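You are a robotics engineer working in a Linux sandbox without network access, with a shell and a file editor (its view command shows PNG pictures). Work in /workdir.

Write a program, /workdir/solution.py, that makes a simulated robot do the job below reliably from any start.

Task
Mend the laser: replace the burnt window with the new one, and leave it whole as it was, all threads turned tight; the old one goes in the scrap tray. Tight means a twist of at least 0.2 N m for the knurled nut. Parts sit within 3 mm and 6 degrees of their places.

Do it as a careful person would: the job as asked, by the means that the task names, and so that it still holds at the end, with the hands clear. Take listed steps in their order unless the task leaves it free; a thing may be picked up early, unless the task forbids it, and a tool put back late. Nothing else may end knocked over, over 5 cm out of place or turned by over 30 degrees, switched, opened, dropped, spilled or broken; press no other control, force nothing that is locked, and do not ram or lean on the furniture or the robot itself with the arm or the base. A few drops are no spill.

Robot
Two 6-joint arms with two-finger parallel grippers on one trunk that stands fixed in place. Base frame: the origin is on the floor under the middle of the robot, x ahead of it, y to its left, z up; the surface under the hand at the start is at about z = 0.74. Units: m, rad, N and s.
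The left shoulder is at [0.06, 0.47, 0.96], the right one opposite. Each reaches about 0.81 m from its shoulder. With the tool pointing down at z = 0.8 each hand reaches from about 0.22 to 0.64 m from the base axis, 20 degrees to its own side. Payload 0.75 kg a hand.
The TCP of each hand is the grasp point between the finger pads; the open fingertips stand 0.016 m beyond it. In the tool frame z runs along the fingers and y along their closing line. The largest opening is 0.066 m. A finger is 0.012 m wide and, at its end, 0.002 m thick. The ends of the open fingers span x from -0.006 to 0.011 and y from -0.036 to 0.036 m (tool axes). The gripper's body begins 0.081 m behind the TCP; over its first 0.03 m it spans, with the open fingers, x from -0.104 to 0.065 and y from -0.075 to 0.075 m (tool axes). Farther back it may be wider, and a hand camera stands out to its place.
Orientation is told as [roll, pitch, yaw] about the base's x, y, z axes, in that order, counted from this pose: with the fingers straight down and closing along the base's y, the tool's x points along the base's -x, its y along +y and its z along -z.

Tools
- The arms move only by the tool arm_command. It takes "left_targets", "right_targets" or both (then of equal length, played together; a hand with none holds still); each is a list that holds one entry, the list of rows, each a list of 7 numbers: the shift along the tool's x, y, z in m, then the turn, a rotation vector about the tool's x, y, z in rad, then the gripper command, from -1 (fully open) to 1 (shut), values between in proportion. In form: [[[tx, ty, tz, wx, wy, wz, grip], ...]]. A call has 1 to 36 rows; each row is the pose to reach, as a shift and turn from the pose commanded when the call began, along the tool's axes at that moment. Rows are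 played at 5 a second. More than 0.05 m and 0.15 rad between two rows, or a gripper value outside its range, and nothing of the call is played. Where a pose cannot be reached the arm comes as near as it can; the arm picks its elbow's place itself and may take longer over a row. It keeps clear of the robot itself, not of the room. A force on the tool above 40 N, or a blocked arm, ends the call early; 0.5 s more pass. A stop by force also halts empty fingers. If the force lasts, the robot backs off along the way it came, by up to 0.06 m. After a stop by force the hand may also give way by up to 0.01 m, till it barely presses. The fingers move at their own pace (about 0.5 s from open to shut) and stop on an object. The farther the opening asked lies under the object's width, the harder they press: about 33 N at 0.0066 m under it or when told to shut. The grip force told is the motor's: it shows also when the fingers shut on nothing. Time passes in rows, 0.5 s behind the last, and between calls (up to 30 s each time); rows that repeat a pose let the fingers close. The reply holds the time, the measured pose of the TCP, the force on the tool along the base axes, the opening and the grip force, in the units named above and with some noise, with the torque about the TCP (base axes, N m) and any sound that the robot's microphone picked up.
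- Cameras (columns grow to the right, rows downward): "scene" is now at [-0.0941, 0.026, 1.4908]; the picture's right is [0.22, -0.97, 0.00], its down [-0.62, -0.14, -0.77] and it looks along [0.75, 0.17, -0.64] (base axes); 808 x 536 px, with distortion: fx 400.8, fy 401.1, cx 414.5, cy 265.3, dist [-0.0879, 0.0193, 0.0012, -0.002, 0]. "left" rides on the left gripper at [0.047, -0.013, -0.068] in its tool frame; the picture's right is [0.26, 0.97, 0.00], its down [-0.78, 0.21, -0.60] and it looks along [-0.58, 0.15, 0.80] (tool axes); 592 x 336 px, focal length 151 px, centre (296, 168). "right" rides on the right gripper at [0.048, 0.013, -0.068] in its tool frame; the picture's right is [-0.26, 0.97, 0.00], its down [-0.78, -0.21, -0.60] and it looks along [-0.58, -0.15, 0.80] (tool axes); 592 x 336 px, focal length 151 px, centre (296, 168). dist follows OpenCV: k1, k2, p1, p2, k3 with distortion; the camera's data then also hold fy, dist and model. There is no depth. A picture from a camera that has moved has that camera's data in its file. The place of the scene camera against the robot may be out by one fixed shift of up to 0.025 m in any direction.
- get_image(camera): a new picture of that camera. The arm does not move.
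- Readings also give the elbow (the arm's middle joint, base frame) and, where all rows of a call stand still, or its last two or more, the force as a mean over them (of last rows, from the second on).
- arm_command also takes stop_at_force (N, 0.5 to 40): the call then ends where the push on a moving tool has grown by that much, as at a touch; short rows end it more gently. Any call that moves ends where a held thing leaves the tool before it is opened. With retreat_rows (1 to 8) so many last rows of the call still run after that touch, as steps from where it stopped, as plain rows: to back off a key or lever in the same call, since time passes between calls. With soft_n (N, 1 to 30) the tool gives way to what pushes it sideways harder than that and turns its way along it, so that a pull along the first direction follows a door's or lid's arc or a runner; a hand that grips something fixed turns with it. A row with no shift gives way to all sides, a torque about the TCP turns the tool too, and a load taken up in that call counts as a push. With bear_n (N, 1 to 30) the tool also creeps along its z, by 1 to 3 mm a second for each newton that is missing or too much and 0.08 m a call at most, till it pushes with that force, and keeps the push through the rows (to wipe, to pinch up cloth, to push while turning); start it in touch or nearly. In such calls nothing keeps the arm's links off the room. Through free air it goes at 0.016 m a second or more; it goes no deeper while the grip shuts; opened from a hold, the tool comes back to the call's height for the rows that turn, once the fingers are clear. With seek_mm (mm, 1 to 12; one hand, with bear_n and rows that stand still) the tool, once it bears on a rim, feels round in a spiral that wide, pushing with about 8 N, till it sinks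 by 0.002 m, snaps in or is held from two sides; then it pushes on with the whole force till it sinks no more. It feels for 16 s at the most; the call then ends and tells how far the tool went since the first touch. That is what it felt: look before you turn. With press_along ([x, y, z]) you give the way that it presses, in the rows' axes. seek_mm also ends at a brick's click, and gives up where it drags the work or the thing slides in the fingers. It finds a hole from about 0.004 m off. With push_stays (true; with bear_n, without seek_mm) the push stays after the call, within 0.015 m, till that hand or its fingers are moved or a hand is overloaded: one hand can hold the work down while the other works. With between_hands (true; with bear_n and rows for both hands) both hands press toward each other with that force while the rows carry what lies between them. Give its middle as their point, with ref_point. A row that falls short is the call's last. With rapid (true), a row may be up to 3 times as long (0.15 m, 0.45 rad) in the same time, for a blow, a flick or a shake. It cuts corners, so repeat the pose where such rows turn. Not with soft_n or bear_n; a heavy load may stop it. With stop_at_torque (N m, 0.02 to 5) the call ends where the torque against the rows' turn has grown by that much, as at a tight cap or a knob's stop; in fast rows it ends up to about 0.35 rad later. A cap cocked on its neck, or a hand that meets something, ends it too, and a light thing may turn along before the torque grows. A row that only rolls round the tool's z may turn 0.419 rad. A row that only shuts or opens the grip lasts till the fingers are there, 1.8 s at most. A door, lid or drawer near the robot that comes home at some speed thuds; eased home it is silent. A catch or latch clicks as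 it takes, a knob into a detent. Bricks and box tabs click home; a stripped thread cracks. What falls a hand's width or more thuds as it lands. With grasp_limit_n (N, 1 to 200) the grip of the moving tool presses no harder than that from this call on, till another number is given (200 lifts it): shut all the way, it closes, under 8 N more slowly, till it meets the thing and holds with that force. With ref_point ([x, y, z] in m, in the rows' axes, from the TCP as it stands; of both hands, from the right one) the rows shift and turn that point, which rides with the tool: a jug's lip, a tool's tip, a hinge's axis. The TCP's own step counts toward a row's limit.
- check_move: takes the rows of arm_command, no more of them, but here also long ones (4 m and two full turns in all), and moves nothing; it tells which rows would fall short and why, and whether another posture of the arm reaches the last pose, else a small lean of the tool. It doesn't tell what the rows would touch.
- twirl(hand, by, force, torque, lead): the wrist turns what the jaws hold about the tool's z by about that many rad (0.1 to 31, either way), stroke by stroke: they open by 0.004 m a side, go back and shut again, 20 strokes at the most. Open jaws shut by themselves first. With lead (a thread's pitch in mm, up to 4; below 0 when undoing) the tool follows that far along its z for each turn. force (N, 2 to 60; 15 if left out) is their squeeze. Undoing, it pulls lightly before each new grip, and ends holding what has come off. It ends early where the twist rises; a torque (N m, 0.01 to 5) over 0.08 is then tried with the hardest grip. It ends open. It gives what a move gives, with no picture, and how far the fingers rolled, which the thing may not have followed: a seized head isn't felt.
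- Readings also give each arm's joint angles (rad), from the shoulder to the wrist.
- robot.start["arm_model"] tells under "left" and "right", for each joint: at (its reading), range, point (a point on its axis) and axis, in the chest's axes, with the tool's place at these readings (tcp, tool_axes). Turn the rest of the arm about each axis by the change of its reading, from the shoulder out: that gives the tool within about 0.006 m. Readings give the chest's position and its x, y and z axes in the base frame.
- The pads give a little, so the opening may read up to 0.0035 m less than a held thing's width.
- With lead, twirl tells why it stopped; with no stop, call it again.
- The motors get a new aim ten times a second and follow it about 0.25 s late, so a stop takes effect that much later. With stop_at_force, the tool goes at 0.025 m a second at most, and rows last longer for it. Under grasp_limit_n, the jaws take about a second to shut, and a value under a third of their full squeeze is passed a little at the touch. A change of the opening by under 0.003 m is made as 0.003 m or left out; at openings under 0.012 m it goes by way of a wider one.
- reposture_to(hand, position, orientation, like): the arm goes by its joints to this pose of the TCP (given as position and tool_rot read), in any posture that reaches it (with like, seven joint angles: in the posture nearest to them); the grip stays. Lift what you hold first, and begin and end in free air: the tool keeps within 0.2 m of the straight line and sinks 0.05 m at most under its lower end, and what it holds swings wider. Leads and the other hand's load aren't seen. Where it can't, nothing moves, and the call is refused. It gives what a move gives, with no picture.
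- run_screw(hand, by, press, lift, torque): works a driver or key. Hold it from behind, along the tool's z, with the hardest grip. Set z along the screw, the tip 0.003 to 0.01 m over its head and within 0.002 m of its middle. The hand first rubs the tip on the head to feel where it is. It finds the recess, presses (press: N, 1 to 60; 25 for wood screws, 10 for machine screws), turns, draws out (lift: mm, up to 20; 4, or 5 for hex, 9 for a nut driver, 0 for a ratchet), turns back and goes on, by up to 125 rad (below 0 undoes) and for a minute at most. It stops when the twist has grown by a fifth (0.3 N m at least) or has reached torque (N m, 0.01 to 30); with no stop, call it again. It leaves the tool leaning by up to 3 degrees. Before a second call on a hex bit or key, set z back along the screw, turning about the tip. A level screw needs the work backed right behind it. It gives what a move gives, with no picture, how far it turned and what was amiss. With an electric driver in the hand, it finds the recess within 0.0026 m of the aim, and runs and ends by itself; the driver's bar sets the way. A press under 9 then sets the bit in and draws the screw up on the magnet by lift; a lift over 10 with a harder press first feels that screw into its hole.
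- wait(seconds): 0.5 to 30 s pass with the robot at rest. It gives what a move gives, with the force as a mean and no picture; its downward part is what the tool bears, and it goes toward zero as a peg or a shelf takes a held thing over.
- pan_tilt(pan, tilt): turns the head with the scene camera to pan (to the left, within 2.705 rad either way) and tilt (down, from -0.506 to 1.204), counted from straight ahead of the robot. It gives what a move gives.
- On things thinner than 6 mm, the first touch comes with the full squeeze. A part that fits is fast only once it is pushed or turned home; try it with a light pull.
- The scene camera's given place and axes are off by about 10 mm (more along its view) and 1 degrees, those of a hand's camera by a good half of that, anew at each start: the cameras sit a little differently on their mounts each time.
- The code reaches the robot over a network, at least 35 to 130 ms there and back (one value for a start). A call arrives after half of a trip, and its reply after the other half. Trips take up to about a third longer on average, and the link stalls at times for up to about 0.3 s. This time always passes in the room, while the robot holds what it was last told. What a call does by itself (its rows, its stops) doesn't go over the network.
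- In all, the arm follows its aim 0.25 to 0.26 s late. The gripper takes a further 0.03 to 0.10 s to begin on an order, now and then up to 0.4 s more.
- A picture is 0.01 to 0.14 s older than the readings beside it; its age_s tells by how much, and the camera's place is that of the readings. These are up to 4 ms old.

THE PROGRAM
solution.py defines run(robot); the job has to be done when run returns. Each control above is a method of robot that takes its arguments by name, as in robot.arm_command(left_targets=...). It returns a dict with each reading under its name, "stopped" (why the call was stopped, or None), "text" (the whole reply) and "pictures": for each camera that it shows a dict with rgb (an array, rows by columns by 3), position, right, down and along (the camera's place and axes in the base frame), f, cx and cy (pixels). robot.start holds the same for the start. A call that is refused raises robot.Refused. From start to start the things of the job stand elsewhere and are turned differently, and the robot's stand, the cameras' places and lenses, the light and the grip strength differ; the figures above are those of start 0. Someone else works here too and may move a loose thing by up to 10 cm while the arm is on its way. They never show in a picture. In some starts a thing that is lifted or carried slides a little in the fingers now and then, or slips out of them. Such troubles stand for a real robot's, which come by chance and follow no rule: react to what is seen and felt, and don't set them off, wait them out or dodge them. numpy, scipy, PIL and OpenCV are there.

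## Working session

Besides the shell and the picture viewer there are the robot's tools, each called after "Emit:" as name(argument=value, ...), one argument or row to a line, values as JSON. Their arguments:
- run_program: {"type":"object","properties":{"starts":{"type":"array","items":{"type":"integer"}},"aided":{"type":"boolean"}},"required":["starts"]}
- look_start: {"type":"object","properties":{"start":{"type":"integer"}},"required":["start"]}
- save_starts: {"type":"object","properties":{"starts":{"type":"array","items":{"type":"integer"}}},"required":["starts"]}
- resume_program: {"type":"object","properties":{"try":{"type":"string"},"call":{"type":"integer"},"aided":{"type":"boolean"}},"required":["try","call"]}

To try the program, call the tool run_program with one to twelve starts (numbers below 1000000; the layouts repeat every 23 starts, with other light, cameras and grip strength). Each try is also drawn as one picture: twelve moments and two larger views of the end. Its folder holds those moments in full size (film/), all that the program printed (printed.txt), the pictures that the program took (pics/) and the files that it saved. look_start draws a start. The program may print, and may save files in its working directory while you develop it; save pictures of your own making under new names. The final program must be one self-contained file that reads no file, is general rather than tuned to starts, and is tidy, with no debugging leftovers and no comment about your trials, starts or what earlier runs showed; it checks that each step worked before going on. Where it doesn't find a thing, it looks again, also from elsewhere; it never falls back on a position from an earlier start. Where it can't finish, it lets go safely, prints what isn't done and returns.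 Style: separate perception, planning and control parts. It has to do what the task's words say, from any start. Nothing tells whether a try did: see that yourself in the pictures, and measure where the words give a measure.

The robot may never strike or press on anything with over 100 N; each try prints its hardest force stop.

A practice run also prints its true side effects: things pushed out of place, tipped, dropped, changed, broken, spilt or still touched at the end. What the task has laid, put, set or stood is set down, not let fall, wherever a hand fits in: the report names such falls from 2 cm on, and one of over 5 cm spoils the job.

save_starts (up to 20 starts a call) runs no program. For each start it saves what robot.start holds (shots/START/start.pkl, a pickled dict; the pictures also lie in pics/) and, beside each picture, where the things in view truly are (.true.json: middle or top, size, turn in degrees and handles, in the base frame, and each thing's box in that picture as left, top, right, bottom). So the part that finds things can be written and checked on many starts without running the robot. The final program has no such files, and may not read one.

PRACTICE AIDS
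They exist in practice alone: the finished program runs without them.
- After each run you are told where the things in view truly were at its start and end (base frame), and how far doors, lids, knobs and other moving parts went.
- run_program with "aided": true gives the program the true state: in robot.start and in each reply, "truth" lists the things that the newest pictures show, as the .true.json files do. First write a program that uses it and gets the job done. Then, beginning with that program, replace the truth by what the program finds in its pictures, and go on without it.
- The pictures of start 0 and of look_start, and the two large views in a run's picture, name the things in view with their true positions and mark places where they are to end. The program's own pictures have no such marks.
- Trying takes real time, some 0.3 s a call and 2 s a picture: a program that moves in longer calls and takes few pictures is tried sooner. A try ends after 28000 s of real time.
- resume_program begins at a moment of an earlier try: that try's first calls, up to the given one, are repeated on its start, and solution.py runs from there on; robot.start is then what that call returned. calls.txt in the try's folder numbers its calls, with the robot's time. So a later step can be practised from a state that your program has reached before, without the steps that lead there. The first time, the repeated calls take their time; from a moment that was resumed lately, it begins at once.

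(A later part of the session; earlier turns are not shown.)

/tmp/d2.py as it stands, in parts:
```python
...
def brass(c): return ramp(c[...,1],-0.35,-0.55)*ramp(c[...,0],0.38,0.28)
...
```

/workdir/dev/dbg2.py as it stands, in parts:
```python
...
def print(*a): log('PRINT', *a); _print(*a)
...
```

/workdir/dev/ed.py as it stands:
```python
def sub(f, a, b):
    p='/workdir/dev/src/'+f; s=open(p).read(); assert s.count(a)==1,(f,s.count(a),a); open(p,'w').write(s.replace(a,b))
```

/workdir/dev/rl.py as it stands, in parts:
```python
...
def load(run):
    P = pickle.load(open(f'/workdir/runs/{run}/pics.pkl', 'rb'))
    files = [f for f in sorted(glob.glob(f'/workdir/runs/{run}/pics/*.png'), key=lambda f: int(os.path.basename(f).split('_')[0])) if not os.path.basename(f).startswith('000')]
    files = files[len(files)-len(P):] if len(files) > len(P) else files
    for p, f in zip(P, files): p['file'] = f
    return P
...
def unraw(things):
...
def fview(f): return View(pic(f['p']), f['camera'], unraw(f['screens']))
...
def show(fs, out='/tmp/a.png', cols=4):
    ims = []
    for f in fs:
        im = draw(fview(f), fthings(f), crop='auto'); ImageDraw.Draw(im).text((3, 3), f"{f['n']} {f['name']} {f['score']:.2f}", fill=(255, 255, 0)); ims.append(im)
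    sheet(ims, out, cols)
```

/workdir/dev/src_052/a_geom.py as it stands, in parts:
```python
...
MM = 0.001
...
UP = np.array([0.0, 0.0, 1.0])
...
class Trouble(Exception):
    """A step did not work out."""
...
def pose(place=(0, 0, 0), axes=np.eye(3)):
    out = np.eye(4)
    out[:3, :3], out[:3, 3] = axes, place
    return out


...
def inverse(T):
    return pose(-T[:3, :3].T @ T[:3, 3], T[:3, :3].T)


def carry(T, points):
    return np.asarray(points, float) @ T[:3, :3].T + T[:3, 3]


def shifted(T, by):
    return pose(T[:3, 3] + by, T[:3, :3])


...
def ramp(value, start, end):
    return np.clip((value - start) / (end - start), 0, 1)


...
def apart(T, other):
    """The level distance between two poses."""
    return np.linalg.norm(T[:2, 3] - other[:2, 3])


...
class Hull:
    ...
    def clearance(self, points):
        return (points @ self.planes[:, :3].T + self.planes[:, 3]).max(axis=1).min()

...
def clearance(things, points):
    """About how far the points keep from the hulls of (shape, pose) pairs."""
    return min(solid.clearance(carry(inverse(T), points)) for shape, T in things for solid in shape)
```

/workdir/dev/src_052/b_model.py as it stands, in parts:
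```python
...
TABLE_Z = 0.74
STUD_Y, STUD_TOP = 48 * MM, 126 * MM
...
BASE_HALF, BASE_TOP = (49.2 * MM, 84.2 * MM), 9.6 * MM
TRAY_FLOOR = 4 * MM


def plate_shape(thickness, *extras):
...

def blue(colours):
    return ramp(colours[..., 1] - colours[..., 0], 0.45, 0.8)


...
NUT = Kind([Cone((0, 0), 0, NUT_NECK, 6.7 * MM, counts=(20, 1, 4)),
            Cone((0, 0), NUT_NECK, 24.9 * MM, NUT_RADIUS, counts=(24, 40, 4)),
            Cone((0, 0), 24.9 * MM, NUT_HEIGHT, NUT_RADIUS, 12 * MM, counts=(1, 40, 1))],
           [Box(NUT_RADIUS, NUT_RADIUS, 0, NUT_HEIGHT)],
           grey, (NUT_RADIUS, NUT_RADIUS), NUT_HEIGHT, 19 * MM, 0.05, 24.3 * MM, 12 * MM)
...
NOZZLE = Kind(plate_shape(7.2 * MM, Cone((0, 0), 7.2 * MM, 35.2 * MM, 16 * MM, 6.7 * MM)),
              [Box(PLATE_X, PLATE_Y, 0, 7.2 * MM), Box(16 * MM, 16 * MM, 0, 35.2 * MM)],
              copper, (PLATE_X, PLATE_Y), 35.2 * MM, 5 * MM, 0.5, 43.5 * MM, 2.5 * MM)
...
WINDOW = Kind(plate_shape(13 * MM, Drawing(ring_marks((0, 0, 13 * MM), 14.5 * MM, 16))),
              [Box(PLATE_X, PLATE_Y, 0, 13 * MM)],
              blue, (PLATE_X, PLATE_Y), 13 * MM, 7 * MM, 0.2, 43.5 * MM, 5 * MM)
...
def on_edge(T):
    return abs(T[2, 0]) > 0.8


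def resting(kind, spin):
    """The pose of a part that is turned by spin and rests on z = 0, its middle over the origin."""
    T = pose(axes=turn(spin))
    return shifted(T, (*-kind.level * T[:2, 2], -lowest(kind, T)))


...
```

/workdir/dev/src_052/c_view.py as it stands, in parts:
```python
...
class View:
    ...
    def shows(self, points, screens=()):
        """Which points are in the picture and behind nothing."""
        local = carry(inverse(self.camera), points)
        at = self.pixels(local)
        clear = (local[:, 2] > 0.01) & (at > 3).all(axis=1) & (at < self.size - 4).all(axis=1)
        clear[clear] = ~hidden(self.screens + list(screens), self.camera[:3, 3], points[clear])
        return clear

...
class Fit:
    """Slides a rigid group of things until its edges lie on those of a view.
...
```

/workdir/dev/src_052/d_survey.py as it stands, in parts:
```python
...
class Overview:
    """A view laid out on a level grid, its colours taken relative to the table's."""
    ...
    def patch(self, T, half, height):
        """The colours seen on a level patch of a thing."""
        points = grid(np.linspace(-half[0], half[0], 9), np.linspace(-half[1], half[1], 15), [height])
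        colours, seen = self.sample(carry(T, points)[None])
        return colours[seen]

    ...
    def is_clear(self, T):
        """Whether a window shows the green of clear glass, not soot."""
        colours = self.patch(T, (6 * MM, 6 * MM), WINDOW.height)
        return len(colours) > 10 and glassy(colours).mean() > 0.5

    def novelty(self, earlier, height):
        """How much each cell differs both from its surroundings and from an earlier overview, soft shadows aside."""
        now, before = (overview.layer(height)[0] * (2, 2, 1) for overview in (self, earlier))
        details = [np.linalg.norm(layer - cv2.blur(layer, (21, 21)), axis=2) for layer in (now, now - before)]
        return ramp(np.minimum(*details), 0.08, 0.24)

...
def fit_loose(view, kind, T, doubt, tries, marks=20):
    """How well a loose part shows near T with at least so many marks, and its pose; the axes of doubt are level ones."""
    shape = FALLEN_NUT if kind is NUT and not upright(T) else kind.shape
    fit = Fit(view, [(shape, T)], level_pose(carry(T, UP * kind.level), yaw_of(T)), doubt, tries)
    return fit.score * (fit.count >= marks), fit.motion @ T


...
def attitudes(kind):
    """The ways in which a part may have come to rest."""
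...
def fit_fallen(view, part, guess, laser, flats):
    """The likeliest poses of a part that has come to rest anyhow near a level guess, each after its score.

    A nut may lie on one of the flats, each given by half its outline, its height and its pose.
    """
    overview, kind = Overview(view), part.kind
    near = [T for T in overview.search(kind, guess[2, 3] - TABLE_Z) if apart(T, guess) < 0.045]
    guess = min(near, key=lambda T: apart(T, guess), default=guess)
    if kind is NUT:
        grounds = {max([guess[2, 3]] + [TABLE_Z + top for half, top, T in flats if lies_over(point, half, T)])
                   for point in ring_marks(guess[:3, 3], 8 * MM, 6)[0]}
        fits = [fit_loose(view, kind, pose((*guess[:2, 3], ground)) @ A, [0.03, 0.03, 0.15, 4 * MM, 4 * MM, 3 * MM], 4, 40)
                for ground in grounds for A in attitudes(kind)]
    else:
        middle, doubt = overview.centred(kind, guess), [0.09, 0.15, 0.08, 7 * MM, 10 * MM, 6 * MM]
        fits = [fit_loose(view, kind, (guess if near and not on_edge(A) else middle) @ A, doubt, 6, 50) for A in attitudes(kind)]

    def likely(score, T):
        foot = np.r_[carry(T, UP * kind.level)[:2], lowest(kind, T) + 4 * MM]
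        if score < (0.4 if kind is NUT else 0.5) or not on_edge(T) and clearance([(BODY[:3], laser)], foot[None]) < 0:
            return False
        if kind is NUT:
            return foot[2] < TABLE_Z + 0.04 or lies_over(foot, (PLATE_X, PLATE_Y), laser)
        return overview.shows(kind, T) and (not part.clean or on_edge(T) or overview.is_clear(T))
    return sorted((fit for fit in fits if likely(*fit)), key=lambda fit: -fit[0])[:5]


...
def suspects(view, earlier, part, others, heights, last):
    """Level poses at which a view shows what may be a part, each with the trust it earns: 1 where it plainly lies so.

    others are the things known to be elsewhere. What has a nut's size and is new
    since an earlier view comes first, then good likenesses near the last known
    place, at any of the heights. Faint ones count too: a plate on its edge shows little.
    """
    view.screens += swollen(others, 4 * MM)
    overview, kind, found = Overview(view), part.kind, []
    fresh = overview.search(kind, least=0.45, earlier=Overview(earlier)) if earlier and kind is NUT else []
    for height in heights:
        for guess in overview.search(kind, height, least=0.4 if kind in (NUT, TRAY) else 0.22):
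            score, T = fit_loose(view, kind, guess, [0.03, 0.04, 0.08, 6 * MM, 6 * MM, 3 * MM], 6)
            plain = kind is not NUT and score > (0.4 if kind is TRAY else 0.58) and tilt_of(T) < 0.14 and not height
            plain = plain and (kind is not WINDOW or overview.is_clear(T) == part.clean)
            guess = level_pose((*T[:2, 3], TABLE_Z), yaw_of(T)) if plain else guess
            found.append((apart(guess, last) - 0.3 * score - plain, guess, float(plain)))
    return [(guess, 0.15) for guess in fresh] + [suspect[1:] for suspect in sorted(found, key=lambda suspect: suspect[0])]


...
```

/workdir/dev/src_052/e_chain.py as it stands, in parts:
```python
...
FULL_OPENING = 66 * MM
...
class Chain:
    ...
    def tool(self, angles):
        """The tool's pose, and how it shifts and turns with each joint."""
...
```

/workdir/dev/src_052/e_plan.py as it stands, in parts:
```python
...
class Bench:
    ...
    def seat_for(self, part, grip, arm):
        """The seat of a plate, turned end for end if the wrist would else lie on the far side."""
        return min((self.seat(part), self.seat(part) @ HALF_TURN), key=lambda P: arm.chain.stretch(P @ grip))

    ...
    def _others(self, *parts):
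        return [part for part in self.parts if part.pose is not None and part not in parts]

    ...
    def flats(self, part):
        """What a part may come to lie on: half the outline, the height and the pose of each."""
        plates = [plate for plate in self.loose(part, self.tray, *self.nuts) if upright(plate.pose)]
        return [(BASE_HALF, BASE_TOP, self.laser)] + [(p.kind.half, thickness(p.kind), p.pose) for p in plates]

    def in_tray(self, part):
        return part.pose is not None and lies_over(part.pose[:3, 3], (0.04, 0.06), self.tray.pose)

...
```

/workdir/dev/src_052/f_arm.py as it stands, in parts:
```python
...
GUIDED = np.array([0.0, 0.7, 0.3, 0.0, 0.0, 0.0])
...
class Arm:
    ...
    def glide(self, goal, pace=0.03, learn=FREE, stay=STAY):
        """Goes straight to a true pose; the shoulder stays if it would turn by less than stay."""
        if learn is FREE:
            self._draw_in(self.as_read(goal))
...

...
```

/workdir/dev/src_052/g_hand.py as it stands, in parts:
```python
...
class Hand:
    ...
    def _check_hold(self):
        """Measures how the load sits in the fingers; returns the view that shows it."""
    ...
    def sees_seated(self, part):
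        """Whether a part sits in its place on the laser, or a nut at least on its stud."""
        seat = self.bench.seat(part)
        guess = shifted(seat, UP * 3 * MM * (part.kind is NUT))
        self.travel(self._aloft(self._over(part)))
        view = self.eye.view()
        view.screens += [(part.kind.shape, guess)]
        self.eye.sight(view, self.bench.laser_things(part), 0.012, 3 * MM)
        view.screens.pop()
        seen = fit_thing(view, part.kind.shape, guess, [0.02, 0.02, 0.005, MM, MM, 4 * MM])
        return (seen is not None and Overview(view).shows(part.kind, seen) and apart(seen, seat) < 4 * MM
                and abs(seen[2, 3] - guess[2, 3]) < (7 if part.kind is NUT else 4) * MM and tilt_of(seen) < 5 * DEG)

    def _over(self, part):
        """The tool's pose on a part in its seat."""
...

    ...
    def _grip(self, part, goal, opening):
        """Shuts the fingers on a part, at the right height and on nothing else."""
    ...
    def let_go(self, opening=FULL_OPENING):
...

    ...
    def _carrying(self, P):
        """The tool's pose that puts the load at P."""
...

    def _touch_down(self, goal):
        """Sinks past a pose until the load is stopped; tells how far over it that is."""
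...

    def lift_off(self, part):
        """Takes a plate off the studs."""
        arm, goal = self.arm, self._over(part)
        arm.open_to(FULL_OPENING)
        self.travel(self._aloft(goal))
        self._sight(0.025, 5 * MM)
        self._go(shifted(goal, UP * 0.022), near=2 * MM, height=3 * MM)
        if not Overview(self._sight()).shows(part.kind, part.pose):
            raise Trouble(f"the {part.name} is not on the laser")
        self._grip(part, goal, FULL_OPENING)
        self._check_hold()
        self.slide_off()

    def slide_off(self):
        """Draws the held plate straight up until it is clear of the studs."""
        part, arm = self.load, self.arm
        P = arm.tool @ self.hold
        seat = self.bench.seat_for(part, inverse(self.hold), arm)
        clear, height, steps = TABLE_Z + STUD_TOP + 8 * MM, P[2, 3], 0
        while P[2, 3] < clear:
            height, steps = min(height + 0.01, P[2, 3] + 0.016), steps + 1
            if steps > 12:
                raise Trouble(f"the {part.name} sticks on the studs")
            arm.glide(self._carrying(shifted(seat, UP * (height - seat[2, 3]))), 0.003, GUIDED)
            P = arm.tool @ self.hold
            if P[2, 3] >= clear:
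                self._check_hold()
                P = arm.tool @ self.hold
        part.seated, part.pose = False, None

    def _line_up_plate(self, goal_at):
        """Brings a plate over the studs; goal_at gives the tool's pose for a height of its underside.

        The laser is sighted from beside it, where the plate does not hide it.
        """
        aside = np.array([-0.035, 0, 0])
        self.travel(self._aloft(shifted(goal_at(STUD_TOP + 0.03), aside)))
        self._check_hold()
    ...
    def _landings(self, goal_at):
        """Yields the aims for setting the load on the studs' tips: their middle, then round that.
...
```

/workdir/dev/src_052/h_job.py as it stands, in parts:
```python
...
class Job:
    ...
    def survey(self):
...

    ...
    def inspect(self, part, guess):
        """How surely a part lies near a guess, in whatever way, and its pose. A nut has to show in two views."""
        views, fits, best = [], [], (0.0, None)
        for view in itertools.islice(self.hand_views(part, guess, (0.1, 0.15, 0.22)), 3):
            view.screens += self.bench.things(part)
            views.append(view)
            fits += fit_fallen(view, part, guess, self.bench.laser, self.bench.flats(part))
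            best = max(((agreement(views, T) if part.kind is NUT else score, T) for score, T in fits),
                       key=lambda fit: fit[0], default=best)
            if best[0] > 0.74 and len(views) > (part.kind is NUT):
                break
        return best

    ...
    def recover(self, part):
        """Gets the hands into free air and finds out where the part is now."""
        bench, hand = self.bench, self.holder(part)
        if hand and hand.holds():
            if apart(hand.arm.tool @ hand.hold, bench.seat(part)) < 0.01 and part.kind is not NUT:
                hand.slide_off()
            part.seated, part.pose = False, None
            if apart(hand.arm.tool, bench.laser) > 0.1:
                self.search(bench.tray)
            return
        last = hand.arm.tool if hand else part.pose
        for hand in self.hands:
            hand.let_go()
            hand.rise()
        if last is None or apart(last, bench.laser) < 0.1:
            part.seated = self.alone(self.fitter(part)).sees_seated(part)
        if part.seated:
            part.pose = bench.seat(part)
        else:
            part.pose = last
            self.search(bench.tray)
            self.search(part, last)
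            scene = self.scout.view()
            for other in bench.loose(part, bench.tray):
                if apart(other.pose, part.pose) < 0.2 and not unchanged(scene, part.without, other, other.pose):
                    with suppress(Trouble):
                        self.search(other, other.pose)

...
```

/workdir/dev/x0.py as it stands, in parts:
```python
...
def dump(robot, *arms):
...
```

```bash
cd /workdir; cat > /tmp/e.py <<'E'
exec(open('/workdir/dev/ed.py').read())
sub('b_model.py','''def blue(colours):''','''def brass(colours):
    return ramp(colours[..., 0], 0.38, 0.28) * ramp(colours[..., 1], -0.35, -0.55)


def blue(colours):''')
sub('b_model.py','''TRAY_FLOOR = 4 * MM
''','''TRAY_FLOOR = 4 * MM
FITTING_Y, FITTING_Z = 68.5 * MM, -7.4 * MM
''')
sub('d_survey.py','''    def novelty(self, earlier, height):''','''    def shows_fitting(self, T):
        """Whether a brass fitting of the air jet block shows right under the nearer end of a nozzle."""
        end = np.copysign(FITTING_Y, carry(inverse(T), self.view.camera[:3, 3])[1])
        colours = self.patch(T @ pose((0, end, 0)), (2.5 * MM, 1.5 * MM), FITTING_Z)
        return len(colours) > 10 and brass(colours).mean() > 0.25

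    def novelty(self, earlier, height):''')

# ---- plates on the studs
sub('g_hand.py','''    def lift_off(self, part):
        """Takes a plate off the studs."""
        arm, goal = self.arm, self._over(part)
''','''    def _plate_at(self, height):
        """The tool's pose that holds a plate over the studs, with its underside at a height."""
        seat = self.bench.seat_for(self.load, inverse(self.hold), self.arm)
        return self._carrying(shifted(seat, UP * (height - self.load.seat[2, 3])))

    def _load_height(self):
        return (self.arm.tool @ self.hold)[2, 3] - TABLE_Z

    def _draw_up(self, height):
        """Draws the held plate straight up the studs to at least a height; returns the view that shows it there."""
        aim = self._load_height()
        for _ in range(12):
            aim = min(aim + 0.01, self._load_height() + 0.016)
            self.arm.glide(self._plate_at(aim), 0.003, GUIDED)
            if self._load_height() >= height:
                view = self._check_hold()
                if self._load_height() >= height:
                    return view
        raise Trouble(f"the {self.load.name} sticks on the studs")

    def _let_down(self):
        """Lowers the held plate along the studs into its seat, and lets go."""
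        part, arm = self.load, self.arm
        for height in np.arange(self._load_height() - 8 * MM, part.seat[2, 3] + 2 * MM, -8 * MM):
            arm.glide(self._plate_at(height), 0.003, GUIDED)
            if arm.tool[2, 3] > self._plate_at(height)[2, 3] + 9 * MM:
                raise Trouble(f"the {part.name} sticks on the studs")
        self._check_hold()
        goal = self._plate_at(part.seat[2, 3])
        if self._touch_down(goal) > 4 * MM:
            raise Trouble(f"the {part.name} does not go down to its seat")
        part.seated, part.pose = True, goal @ self.hold
        self.let_go()
        arm.glide(shifted(goal, UP * 0.025), 0.008)

    def lift_off(self, part):
        """Takes a plate off the studs. The nozzle is so thin that the fingertips may catch the block under it."""
        arm, goal = self.arm, shifted(self._over(part), UP * MM * len(part.tried))
''')
sub('g_hand.py','''            raise Trouble(f"the {part.name} is not on the laser")
        self._grip(part, goal, FULL_OPENING)
        self._check_hold()
        self.slide_off()

    def slide_off(self):
        """Draws the held plate straight up until it is clear of the studs."""
        part, arm = self.load, self.arm
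        P = arm.tool @ self.hold
        seat = self.bench.seat_for(part, inverse(self.hold), arm)
        clear, height, steps = TABLE_Z + STUD_TOP + 8 * MM, P[2, 3], 0
        while P[2, 3] < clear:
            height, steps = min(height + 0.01, P[2, 3] + 0.016), steps + 1
            if steps > 12:
                raise Trouble(f"the {part.name} sticks on the studs")
            arm.glide(self._carrying(shifted(seat, UP * (height - seat[2, 3]))), 0.003, GUIDED)
            P = arm.tool @ self.hold
            if P[2, 3] >= clear:
                self._check_hold()
                P = arm.tool @ self.hold
        part.seated, part.pose = False, None

    def _line_up_plate(self, goal_at):
        """Brings a plate over the studs; goal_at gives the tool's pose for a height of its underside.

        The laser is sighted from beside it, where the plate does not hide it.
        """
        aside = np.array([-0.035, 0, 0])
''','''            part.without = None
            raise Trouble(f"the {part.name} is not on the laser")
        self._grip(part, goal, FULL_OPENING)
        self._check_hold()
        if part.kind is NOZZLE:
            view = self._draw_up(part.seat[2, 3] + 8 * MM)
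            view.screens.pop()
            if Overview(view).shows_fitting(arm.tool @ self.hold):
                part.tried.append(goal)
                self._let_down()
                raise Trouble("the air jet block comes up with it")
        self.slide_off()

    def slide_off(self):
        """Draws the held plate clear of the studs."""
        part, clear = self.load, STUD_TOP + 8 * MM
        if self._load_height() < clear:
            self._draw_up(clear)
        part.seated, part.pose, part.tried = False, None, []

    def _line_up_plate(self):
        """Brings a plate over the studs. The laser is sighted from beside it, where the plate does not hide it."""
        goal_at, aside = self._plate_at, np.array([-0.035, 0, 0])
''')
sub('g_hand.py','''        seat = self.bench.seat_for(part, inverse(self.hold), arm)

        def goal_at(height):
            return self._carrying(shifted(seat, UP * (height - part.seat[2, 3])))
        self._line_up_plate(goal_at)
        for aim_at in self._landings(goal_at):
            arm.glide(aim_at(STUD_TOP - 4 * MM), 0.002, GUIDED)''','''        self._line_up_plate()
        for aim_at in self._landings(self._plate_at):
            arm.glide(aim_at(STUD_TOP - 4 * MM), 0.002, GUIDED)''')
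sub('g_hand.py','''            P = arm.tool @ self.hold
            if carry(P, [(0, -STUD_Y, 0), (0, STUD_Y, 0)])[:, 2].max() < TABLE_Z + STUD_TOP - 3 * MM:
                break
        for height in np.arange(P[2, 3] - TABLE_Z - 8 * MM, part.seat[2, 3] + 2 * MM, -8 * MM):
            arm.glide(goal_at(height), 0.003, GUIDED)
            if arm.tool[2, 3] > goal_at(height)[2, 3] + 9 * MM:
                raise Trouble(f"the {part.name} sticks on the studs")
        self._check_hold()
        goal = goal_at(part.seat[2, 3])
        if self._touch_down(goal) > 4 * MM:
            raise Trouble(f"the {part.name} does not go down to its seat")
        part.seated, part.pose = True, seat
        self.let_go()
        arm.glide(shifted(goal, UP * 0.025), 0.008)
''','''            holes = carry(arm.tool @ self.hold, [(0, -STUD_Y, 0), (0, STUD_Y, 0)])
            if holes[:, 2].max() < TABLE_Z + STUD_TOP - 3 * MM:
                break
        self._let_down()
''')

# ---- searching
sub('d_survey.py','''        fits = [fit_loose(view, kind, (guess if near and not on_edge(A) else middle) @ A, doubt, 6, 50) for A in attitudes(kind)]
''','''        starts = [middle @ resting(kind, (0, 0, 0))] if near else []
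        starts += [(guess if near and not on_edge(A) else middle) @ A for A in attitudes(kind)]
        fits = [fit_loose(view, kind, start, doubt, 6, 50) for start in starts]
''')
sub('d_survey.py','''            plain = plain and (kind is not WINDOW or overview.is_clear(T) == part.clean)
''','''            plain = plain and (kind is not WINDOW or overview.is_clear(T) == part.clean)
            plain = plain and all(apart(T, tool) > 0.03 for tool in part.tried)
''')
sub('d_survey.py','''    overview, kind, found = Overview(view), part.kind, []
''','''    overview, kind = Overview(view), part.kind
    found = [(0.0, pose(last[:3, 3]), 0.0)] if kind is NUT and last[2, 3] < TABLE_Z + 0.01 else []
''')
sub('d_survey.py','''    place, at any of the heights. Faint ones count too: a plate on its edge shows little.
''','''    place, at any of the heights. Faint ones count too: a plate on its edge shows
    little. Nothing is plain where a hand has already failed to pick it up.
''')
sub('h_job.py','''            fits += fit_fallen(view, part, guess, self.bench.laser, self.bench.flats(part))
''','''            fits += [fit for fit in fit_fallen(view, part, guess, self.bench.laser, self.bench.flats(part))
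                     if not self.bench.is_taken(part, fit[1])]
''')
sub('e_plan.py','''    def in_tray(self, part):''','''    def is_taken(self, part, T):
        """Whether another part is known to be where a part at T would have its middle."""
        middle = carry(T, [UP * part.kind.level])
        return any(clearance([(other.kind.bulk, other.pose)], middle) < 0 for other in self._others(part))

    def in_tray(self, part):''')
sub('h_job.py','''            scene = self.scout.view()
            for other''','''            scene = self.survey()
            for other''')
E
python /tmp/e.py && dev/mk.sh && python -c "import solution"; W=170 dev/ev.sh 052_start336 | awk 'f||/put on the new/{f=1;print}' | grep -v "  grip" | head -90
```

```text
581:== STEP put on the new window t=718 real=856
589: found [299.1 -25.9 740.3] [-0.1 -0.6 -0.3] []
594: found [299. -25.4 740.8] [-0.4 -0.5 -0.3] []
604: grip 43.3 [-0.2 0.1 -0.2] 8
608: held [298.8 -24.5 759. ] [0.3 -0.1 -0.2] in [2.1 0. 20.8] []
609:= pick left done in 18
616: held [457.9 104.9 895.2] [-0.4 -0.3 1.3] in [0.6 0. 25.5] []
621: held [458.5 105.1 888.3] [-0.5 -0.8 1.7] in [0.6 0. 25.7] []
631: held [476. 104. 880.] [-0.5 -1. 1.6] in [0.6 0.1 25.7] []
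642: held [491.4 106.1 873.4] [0.1 0.2 1.4] in [0.6 0. 25.6] []
655: held [492.7 105.2 858.7] [-0.2 -0.4 1.7] in [0.6 0. 25.6] []
662: held [493.6 104.2 829.8] [-0.5 -0.7 1.6] in [0.7 -0.1 25.5] []
665: touch 0.9 2
674:!! TROUBLE in put_on: the new window does not sit right
677:-- RECOVER state06_459
720:= inspect [489. 105. 820.] [0. 0. 5.] -> 0.81 [492.8 105.2 826.6] [-5.3 1.1 1.8] []
721:= search new window [492.8 105.2 826.6] [-5.3 1.1 1.8] []
744:= search air jet block [382.5 136.7 740. ] [0. 0. 0.7] []
825:= inspect [282. 210. 740.] [0. 0. 0.] -> 0.78 [298.8 218.3 741.3] [-0.4 0.7 0. ] []
826:= search left nut [298.8 218.3 741.3] [-0.4 0.7 0. ] []
836: found [492.2 106.9 821.3] [-2.3 1.5 2.1] []
841: found [491.8 106. 820.6] [-0.7 0.6 1.7] []
845: grip 43.3 [0.9 1.4 -0.7] 2
854: held [492.1 105.8 874.6] [1.1 -0. 1.7] in [2.1 -0. 21.5] []
855:= pick left done in 17
863: held [301.3 36.7 774. ] [-0.3 -0.6 -0.5] in [2.1 -0.1 21.5] []
868: touch 1.3 2
873: found [302.1 37.2 741.1] [-0.5 -0.1 -0.2] []
874:= lay left done in 12
879: found [302.2 36.7 741.1] [-0.6 -0.2 -0.1] []
885: found [301.8 37. 741.1] [-0.5 -0.5 -0.3] []
889: grip 43.3 [1.2 0.2 -0.9] 2
893: held [301.3 36. 762.5] [-0.4 -0.5 0. ] in [2.3 0. 21. ] []
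894:= pick left done in 9
901: held [456.3 104.5 899.1] [-0.3 -0.1 1.4] in [2.2 0. 21.1] []
906: held [457.5 105.3 888.7] [-0.2 -0.3 1.5] in [2.2 0.1 21.1] []
915: held [474.9 107.2 875.2] [0.3 0.2 1.7] in [2.2 0.1 21.1] []
925: held [492.7 106.4 873. ] [0.3 -0.1 1.5] in [2.3 0. 21. ] []
936: held [492.6 105.6 858.8] [-0.1 0.1 1.5] in [2.3 0. 21.1] []
943: held [492. 106.1 824.4] [0.4 0.1 1.2] in [2.3 -0. 21. ] []
946: touch 1.1 2
955:!! TROUBLE in put_on: the new window does not sit right
958:-- RECOVER state06_562
967:== STEP put on the air jet block t=992 real=1199
978: found [382.1 135.9 737.5] [0.2 -0.7 0.3] []
983: found [381.6 135.5 737.4] [0.7 -1.2 0.3] []
989: grip 43.3 [0.2 -0.2 -0.4] 4
993: held [381.6 136.7 756.5] [1. -0.8 0.2] in [2.7 0.1 20.5] []
994:= pick left done in 15
1001: held [455.7 106.1 896.4] [-0.1 -0.3 1.2] in [2.6 -0. 20.4] []
1006: held [457.8 105. 885. ] [-0.2 -0. 1.4] in [2.6 -0. 20.4] []
1014: held [474.8 106.5 877.6] [-0. 0.1 1.4] in [2.6 -0. 20.4] []
1022: held [492.6 105.8 875.1] [0.2 -0.2 1.5] in [2.6 0. 20.4] []
1040: held [494.4 103.6 862.4] [0.5 -0.7 1.5] in [2.5 -0. 20.5] []
1043:!! TROUBLE in put_on: the air jet block sticks on the studs
1046:-- RECOVER state05_607
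1051: held [490.7 106.4 881.5] [1.3 0.8 1.4] in [2.2 -0.1 20.3] []
1059: held [455.2 105.6 892. ] [0.3 0.4 1.5] in [2.3 -0.1 20.3] []
1064: held [456.9 105. 885.6] [-0.3 -0.4 1.4] in [2.3 -0.1 20.3] []
1073: held [473.9 105.9 877.8] [0.3 0.3 1.5] in [2.3 -0. 20.4] []
1082: held [491.3 106.2 873. ] [0. 0.4 1.7] in [2.2 -0.1 20.2] []
1094: held [490.6 106.2 855.1] [0. 0.3 1.5] in [2.2 -0.2 20.3] []
1099: held [490.6 106.9 836.3] [0.5 0.3 1.8] in [2.2 -0.1 20.3] []
1103: touch -3.5 3
1114:== STEP put on the nozzle t=1090 real=1332
1122: found [373.8 330. 739.4] [0.7 0.2 -0.4] []
1128: found [373.5 329.4 739.2] [0.7 0.3 -0.5] []
1133: grip 43.9 [0.5 -0.4 0. ] 3
1137: held [375.5 328. 764.6] [0. -1. -0.5] in [3.6 -0.1 18.4] []
1138:= pick left done in 13
1145: held [458.8 108.2 890.7] [1.1 0.6 1.7] in [3.7 0.1 18.7] []
1150: held [459.1 105.3 887.1] [0.2 0. 1.2] in [3.7 0.1 18.6] []
1159: held [473.1 105.2 876.4] [-0.1 0.3 1.4] in [3.8 0.1 18.7] []
1168: held [492.7 106.9 875. ] [0.2 0.3 1.4] in [3.8 0.1 18.7] []
1179: held [494.7 103.5 867.5] [-0.1 -0.9 1.8] in [3.7 0.1 18.7] []
1193: held [491.2 107.2 856.8] [0.9 -0.1 1.7] in [3.6 0. 18.8] []
1196: held [491.2 107.2 856.8] [1. -0. 1.7] in [3.6 0. 18.7] []
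1199: touch 0.4 2
1210:== STEP screw the left nut tight t=1161 real=1430
1218: found [296.3 217.8 740.5] [-0.4 0.7 0. ] []
1224: found [296. 218.1 740.2] [-0.5 0.7 0. ] []
1229: grip 24.1 [0.1 0.4 -0.2] 3
1233: held [295.8 217.7 761.6] [-0.8 -0.9 -0.7] in [-0.6 0. 27.2] []
1234:= pick left done in 13
1243: held [491.6 154. 896.6] [0.4 -0. -36.5] in [-0.7 0.1 27.4] []
1252: held [491. 152.3 878.4] [-0.1 -0.5 -35.8] in [-0.5 0.1 27.1] []
1265: held [490.7 153.1 872.2] [-0.1 -0.5 -36.2] in [-0.3 0.1 26.9] []
1281: touch 4.5 1
1284: held [492.5 152.4 865.6] [-0.3 -1. -36.3] in [-0.3 0. 26.9] []
1293: touch 4.3 1
```

```bash
cd /workdir; sed -n '666,690p;948,966p' runs/052_start336/log.txt | grep -v "^#.* arm" | cut -c1-150; sed -n '1022,1044p' runs/052_start336/log.txt | sed -E 's/ +/ /g'| cut -c1-170; cat > /tmp/v.py <<'E'
exec(open('/workdir/dev/rl.py').read())
F=fits('052_start336')
fs=[f for f in F if 455<f['n']<466 or 558<f['n']<568]
show(fs[:8])
E
python /tmp/v.py
```

```text
#458 image left
   fit 0.90 297 [0.1 0.1 0.2] [ 0.2 -0.3  0.4]
  sight True twist [-0.1  1.6  3.5] offset [-0.2 -1.8  0.2]
   fit 0.78 114 [-0.4  0.2 -0.1] [ 0.6 -1.   4.6]
  seated False
!! TROUBLE in put_on: the new window does not sit right
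PRINT Could not yet put on the new window: the new window does not sit right.
-- RECOVER state06_459
#462 image left
   fit 0.89 297 [-0.1  0.1  0.1] [-0.2  0.4 -0.6]
  sight True twist [-0.   1.5  3.4] offset [ 0.1 -2.2  0.8]
   fit 0.79 114 [-0.5  0.2 -0.1] [ 0.7 -1.3  4.8]
  seated False
#467 image scene
   fit 0.72 150 [-3.   0.2 -0.8] [-7.3 -1.5 -3.8]
#561 image left
   fit 0.89 297 [-0.1  0.1  0.2] [ 0.2 -0.2  0.5]
  sight True twist [-0.1  1.6  3.5] offset [-0.2 -1.8  0.1]
   fit 0.81 114 [-0.6  0.1 -0. ] [ 0.6 -1.   5.1]
  seated False
!! TROUBLE in put_on: the new window does not sit right
PRINT Could not yet put on the new window: the new window does not sit right.
-- RECOVER state06_562
#565 image left
   fit 0.90 297 [-0.1  0.   0. ] [ 0.1  0.5 -0.3]
  sight True twist [0.  1.5 3.5] offset [-0.3 -2.3  0.5]
   fit 0.81 114 [-0.   0.2  0. ] [0.3 0.3 1.1]
  seated True
 held [492.6 105.8 875.1] [ 0.2 -0.2 1.5] in [ 2.6 0. 20.4] []
 fit 0.96 32 [ 0. 0. -0.] [-0.1 0. -0. ]
 sight True twist [-0.4 1. 3.6] offset [-0.9 -1.4 -2.8]
 toseat [ 0.5 0. 42.1] tilt 0.3
#593 t1032 arm l 2r [-1.8 1.5 6.8] g1.00 p[494.9 113.5 897.1] r[-1.6 14. 87.4] F[ 8.8 -5.1 1.8] T[29. 26. -4.] w43.3 gf33.6 
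#594 t1033 arm l 1r [-0.7 0.4 1.5] g1.00 p[493.6 113.4 893.4] r[-1.3 14.3 87.8] F[ 9.7 -8.7 1.1] T[29. 28. -8.] w43.3 gf32.5 
#595 t1034 arm l 1r [-0.7 1.1 0.5] g1.00 p[491.7 115.3 887.3] r[-1. 14. 87.4] F[12.1 -8.8 0.4] T[17. 30. -4.] w43.3 gf32.8 
#596 t1034 arm l 1r [ 1.5 -1.3 -2.8] g1.00 p[491.1 116.6 889.2] r[-0.7 13.6 87.8] F[-11.6 8.3 -6.9] T[-25. -23. 6.] w43.3 gf32.5 
#597 t1035 arm l 1r [ 2.9 -0.9 -0.7] g1.00 p[493.8 114.8 890.8] r[-1.4 14. 87.8] F[ 1.7 -1.4 -0.6] T[30. 25. -6.] w43.3 gf33.7 
#598 t1036 arm l 1r [-1.4 0.7 -0.3] g1.00 p[493.8 114.4 890.9] r[-1.4 14.1 87.8] F[-1.4 0.8 -3. ] T[ -9. -29. 2.] w43.3 gf33.2 
#599 t1037 arm l 1r [-0.1 0.3 -0.2] g1.00 p[492.5 115.5 890.8] r[-1.1 13.8 87.7] F[-8.9 5.4 -4.9] T[-24. -22. 12.] w43.3 gf33.2 
#600 t1038 arm l 1r [-0.2 0.2 0.9] g1.00 p[492.5 115.5 890.9] r[-1.1 13.8 87.6] F[-3.5 2.3 -2.5] T[-9. 2. 7.] w43.3 gf32.8 
#601 t1038 arm l 1r [ 0.7 -0.8 -0.1] g1.00 p[492.7 115. 891. ] r[-1.2 13.9 87.6] F[-3. 2.9 -2.4] T[14. 29. -8.] w43.3 gf33.4 
 settle True 8 [ 0.3 -0.3 0.4] [ 0.1 0.2 -0.1] st 0.543
#602 t1041 arm l 10r [-1.7 0.1 7.1] g1.00 p[494. 112.7 886.5] r[-1.2 14.1 87.1] F[-14.8 9.2 -4.9] T[-11. -35. 8.] w43.3 gf33.4 
#603 t1042 arm l 2r [-4. 0.9 6.1] g1.00 p[495. 112.6 884.4] r[-1.6 14.2 87.3] F[11.8 -8.3 7.6] T[ 42. 39. -13.] w43.3 gf33.0 
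#604 image left
 fit 0.87 106 [ 0.9 -0.1 0.1] [ 0. 0.1 -0.1]
 held [494.4 103.6 862.4] [ 0.5 -0.7 1.5] in [ 2.5 -0. 20.5] []
#605 t1043 arm l 1r [-0. 0.5 2.5] g1.00 p[495.4 112.6 884.2] r[-1.6 15.4 87.3] F[14.5 -9.3 9.3] T[45. 40. -6.] w43.5 gf32.7 
#606 t1045 arm l 9r [-1.8 1.9 9. ] g1.00 p[495.7 112.3 884.2] r[-2.1 15.6 87.3] F[13.2 -6. 13.5] T[ 19. 50. -16.] w43.3 gf33.0 
!! TROUBLE in put_on: the air jet block sticks on the studs
PRINT Could not yet put on the air jet block: the air jet block sticks on the studs.
```

View /tmp/a.png

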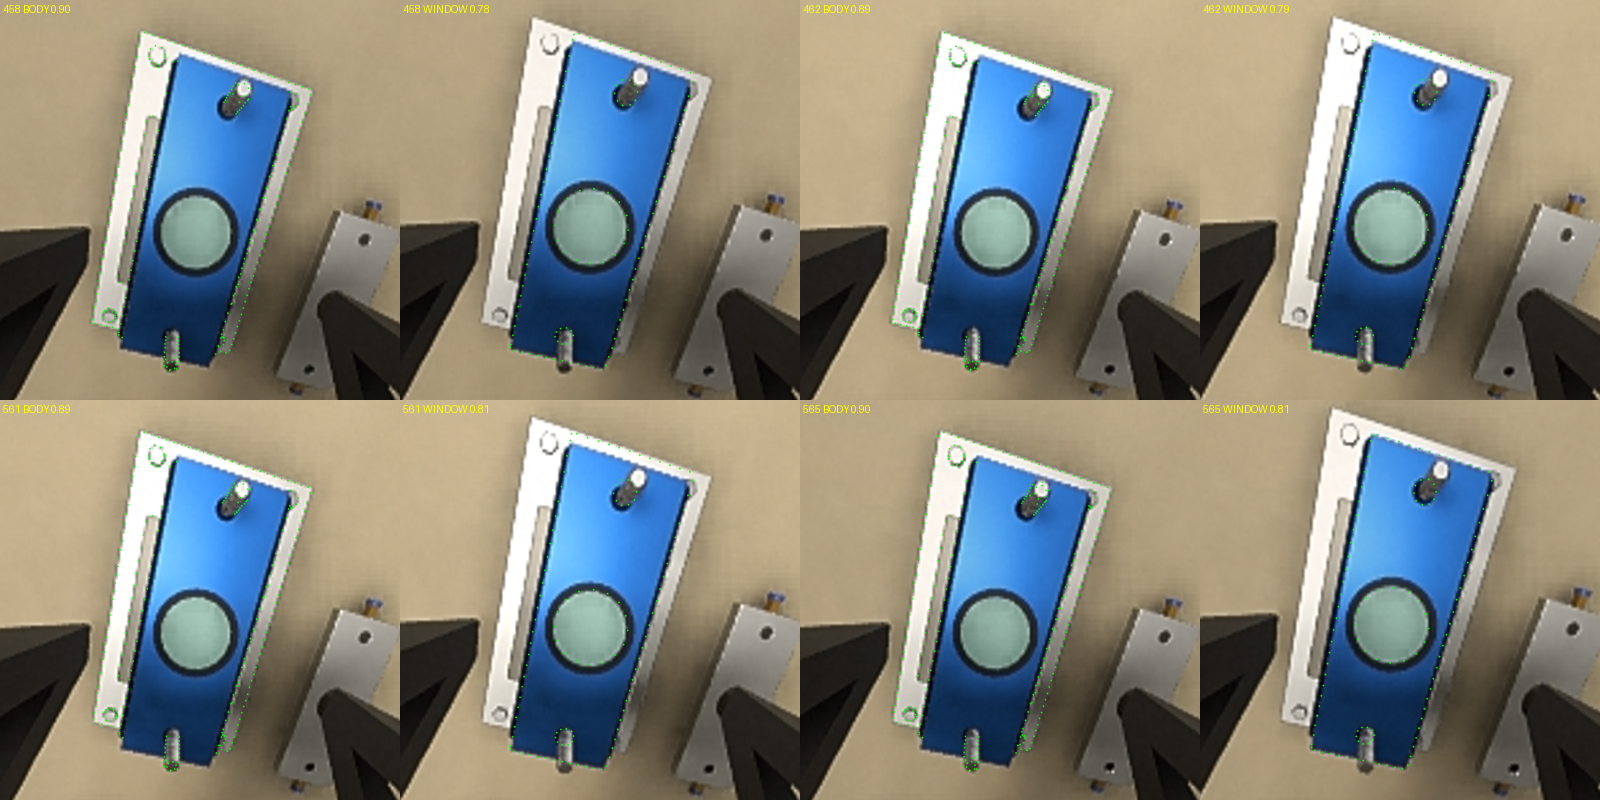

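```bash
cd /workdir; cat > /tmp/d3.py <<'E'
exec(open('/workdir/dev/rl.py').read())
rows=[]
for f in sorted(glob.glob('/workdir/runs/04[5-8]*/fits.pkl')+glob.glob('/workdir/runs/05*/fits.pkl')):
    run=f.split('/')[-2]
    try: F=fits(run)
    except Exception as e: continue
    for x in F:
        if np.allclose(x['doubt'],[0.02,0.02,0.005,MM,MM,4*MM]):
            v=fview(x); th=unraw(x['things']); T=th[0][1]; kind=globals()[x['name']]
            r=[]
            for dz,tries in ((4,4),(4,1),(2,1),(1.5,4)):
                fit=Fit(v,th,x['pivot'],[0.02,0.02,0.005,MM,MM,dz*MM],tries)
                S=fit.motion@T
                r.append((fit.score,(S[2,3]-T[2,3])*1000,Overview(v).shows(kind,S) if fit.score>0.55 else False))
            rows.append((run,x['n'],x['name'],r))
pickle.dump(rows,open('/tmp/seat.pkl','wb'))
print(len(rows))
for run,n,name,r in rows:
    ok=[s>0.55 and c and abs(z)<(7 if name=='NUT' else 4) for s,z,c in r]
    if len(set(ok))>1 or any(o and abs(z)>2.5 and name!='NUT' for o,(s,z,c) in zip(ok,r)): print(run,n,name,' '.join(f'({s:.2f} {z:.1f} {int(c)})' for s,z,c in r))
for k in range(4):
    for name in ('WINDOW','BLOCK','NOZZLE'):
        a=np.array([r[k][:2] for _,_,nm,r in rows if nm==name and r[k][2]])
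        print(k,name,len(a),np.percentile(a[:,0],[0,5,50]),np.percentile(a[:,1],[0,5,50,95,100]))
E
time python /tmp/d3.py
```

```text
195
045_start132 441 WINDOW (0.75 3.1 1) (0.75 3.1 1) (0.73 2.3 1) (0.72 0.3 1)
046_start302 495 WINDOW (0.80 2.7 1) (0.80 2.7 1) (0.77 2.1 1) (0.74 1.5 1)
046_start309 387 WINDOW (0.72 4.4 1) (0.73 4.4 1) (0.75 0.4 1) (0.74 0.4 1)
048_start333 519 WINDOW (0.71 3.1 1) (0.71 3.1 1) (0.72 2.5 1) (0.66 0.7 1)
052_start336 458 WINDOW (0.78 4.6 1) (0.79 4.5 1) (0.80 1.0 1) (0.80 0.8 1)
052_start336 462 WINDOW (0.79 4.8 1) (0.79 4.8 1) (0.79 0.8 1) (0.80 0.6 1)
052_start336 561 WINDOW (0.81 5.1 1) (0.81 5.0 1) (0.81 0.7 1) (0.83 0.5 1)
052_start337 426 WINDOW (0.72 2.9 1) (0.72 2.9 1) (0.70 2.1 1) (0.67 0.7 1)
052_start341 420 WINDOW (0.73 3.4 1) (0.73 3.4 1) (0.70 0.9 1) (0.70 0.7 1)
0 WINDOW 47 [0.62 0.66 0.74] [-0.55  0.25  1.04  4.52  5.1 ]
0 BLOCK 45 [0.69 0.71 0.85] [-1.78 -1.45 -0.49  0.14  0.54]
0 NOZZLE 42 [0.75 0.78 0.86] [-1.04 -0.44  0.59  1.89  2.49]
1 WINDOW 47 [0.62 0.66 0.74] [-0.45  0.2   1.01  4.47  5.05]
1 BLOCK 45 [0.69 0.71 0.84] [-1.78 -1.45 -0.49  0.14  0.54]
1 NOZZLE 42 [0.76 0.78 0.86] [-1.08 -0.5   0.58  1.89  2.49]
2 WINDOW 47 [0.62 0.64 0.73] [-0.46  0.14  0.76  2.1   2.49]
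2 BLOCK 45 [0.69 0.71 0.85] [-1.51 -1.21 -0.43  0.11  0.39]
2 NOZZLE 42 [0.75 0.78 0.86] [-0.85 -0.36  0.46  1.61  2.15]
3 WINDOW 47 [0.61 0.63 0.74] [-0.31  0.13  0.61  1.06  1.54]
3 BLOCK 45 [0.69 0.71 0.84] [-1.34 -1.06 -0.38  0.09  0.32]
3 NOZZLE 42 [0.74 0.78 0.86] [-0.79 -0.32  0.41  1.42  1.87]
real	1m11.716s
user	1m58.249s
sys	0m0.292s
```

```bash
cd /workdir; cat > /tmp/e.py <<'E'
exec(open('/workdir/dev/ed.py').read())
sub('g_hand.py','''        guess = shifted(seat, UP * 3 * MM * (part.kind is NUT))
''','''        raised, doubt, leeway = np.array((3, 4, 7) if part.kind is NUT else (0, 1.5, 3.5)) * MM
        guess = shifted(seat, UP * raised)
''')
sub('g_hand.py','''[0.02, 0.02, 0.005, MM, MM, 4 * MM])
''','''[0.02, 0.02, 0.005, MM, MM, doubt])
''')
sub('g_hand.py','''< (7 if part.kind is NUT else 4) * MM and tilt_of''','''< leeway and tilt_of''')
E
python /tmp/e.py && dev/mk.sh && python -c "import solution"; grep -n "TROUBLE\|stopped" runs/052_start346/log.txt runs/052_start335/log.txt | grep -v torque | cut -c1-330; W=230 dev/tr.sh 052_start346 1 10 ; echo; W=230 dev/tr.sh 052_start335 1 8
```

```text
runs/052_start346/log.txt:335:#239 t449 arm r 5r [-1.2 -0.1 -6.8] g1.00  p[444.1 -36.2 889.1] r[  0.4   2.  136.5] F[16.1 19.5  6.5] T[-46.  30.   0.] w24.2 gf32.7 stopped in row 4 (right hand): the force on the tool passed its limit at 40 N (the readings are from after the stop); the commanded pose is now the measured one 
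runs/052_start335/log.txt:848:#535 t957 arm l 14r [  14.3    9.5 -127.8] g1.00  p[412.9 156.9 855.8] r[ 4.8  6.5 95.3] F[ 4.2 -2.2  1.1] T[17.  8. -6.] w0.0 gf25.8 stopped in row 5 (left hand): the held thing left the tool; the commanded pose is now the measured one 
runs/052_start335/log.txt:849:!! TROUBLE in start_nut: it slipped out of the fingers
runs/052_start335/log.txt:1317:!! TROUBLE in lay: the right arm did not get through
runs/052_start335/log.txt:1817:!! TROUBLE in _find: the right nut is not where it was
runs/052_start335/log.txt:1951:#862 t1641 arm r 11r [  0.2   0.9 -21.5] g1.00  p[ 423.2 -135.7  786.8] r[  0.2   4.4 -86.7] F[-0.3 -1.1 -0.9] T[-8.  2.  6.] w0.0 gf25.8 stopped in row 9 (right hand): the held thing left the tool; the commanded pose is now the measured one 
runs/052_start335/log.txt:1952:!! TROUBLE in pick: it slipped out of the fingers

#531 t952 arm l 11r [2.3 2. -20.9] g1.00 p[414.4 155.3 791.5] r[4.6 6.6 95.4] F[3. 0.1 -3.8] w24.3 
#532 image left
 fit 0.66 81 [-0. -0. 0.] [-0.3 -1.2 2.7]
 held [413.2 153.7 761.7] [-0.1 -0.2 -0.2] in [-1.1 0.3 25.4] []
= pick left done in 17
#533 image scene
#534 t955 arm l 10r [2.2 1.6 -25.3] g1.00 p[412.5 156.4 815.4] r[5. 6.3 95.1] F[-5.6 5.5 -3.5] w24.3 
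#535 t957 arm l 14r [14.3 9.5 -127.8] g1.00 p[412.9 156.9 855.8] r[4.8 6.5 95.3] F[4.2 -2.2 1.1] w0.0 stopped in row 5 (left hand): the held thing left the tool; the commanded pose is now the measured one 
!! TROUBLE in start_nut: it slipped out of the fingerssed: invalid option -- '1'
Usage: sed [OPTION]... {script-only-if-no-other-script} [input-file]...

  -n, --quiet, --silent
                 suppress automatic printing of pattern space
      --debug
                 annotate program execution
  -e script, --expression=script
                 add the script to the commands to be executed
  -f script-file, --file=script-file
                 add the contents of script-file to the commands to be executed
  --follow-symlinks
                 follow symlinks when processing in place
  -i[SUFFIX], --in-place[=SUFFIX]
                 edit files in place (makes backup if SUFFIX supplied)
  -l N, --line-length=N
                 specify the desired line-wrap length for the 'l' command
  --posix
                 disable all GNU extensions.
  -E, -r, --regexp-extended
                 use extended regular expressions in the script
                 (for portability use POSIX -E).
  -s, --separate
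                 consider files as separate rather than as a single,
                 continuous long stream.
      --sandbox
                 operate in sandbox mode (disable e/r/w commands).
  -u, --unbuffered
                 load minimal amounts of data from the input files and flush
                 the output buffers more often
  -z, --null-data
                 separate lines by NUL characters
      --help     display this help and exit
      --version  output version information and exit

If no -e, --expression, -f, or --file option is given, then the first
non-option argument is taken as the sed script to interpret.  All
remaining arguments are names of input files; if no input files are
specified, then the standard input is read.

GNU sed home page: <https://www.gnu.org/software/sed/>.
General help using GNU software: <https://www.gnu.org/gethelp/>.
```

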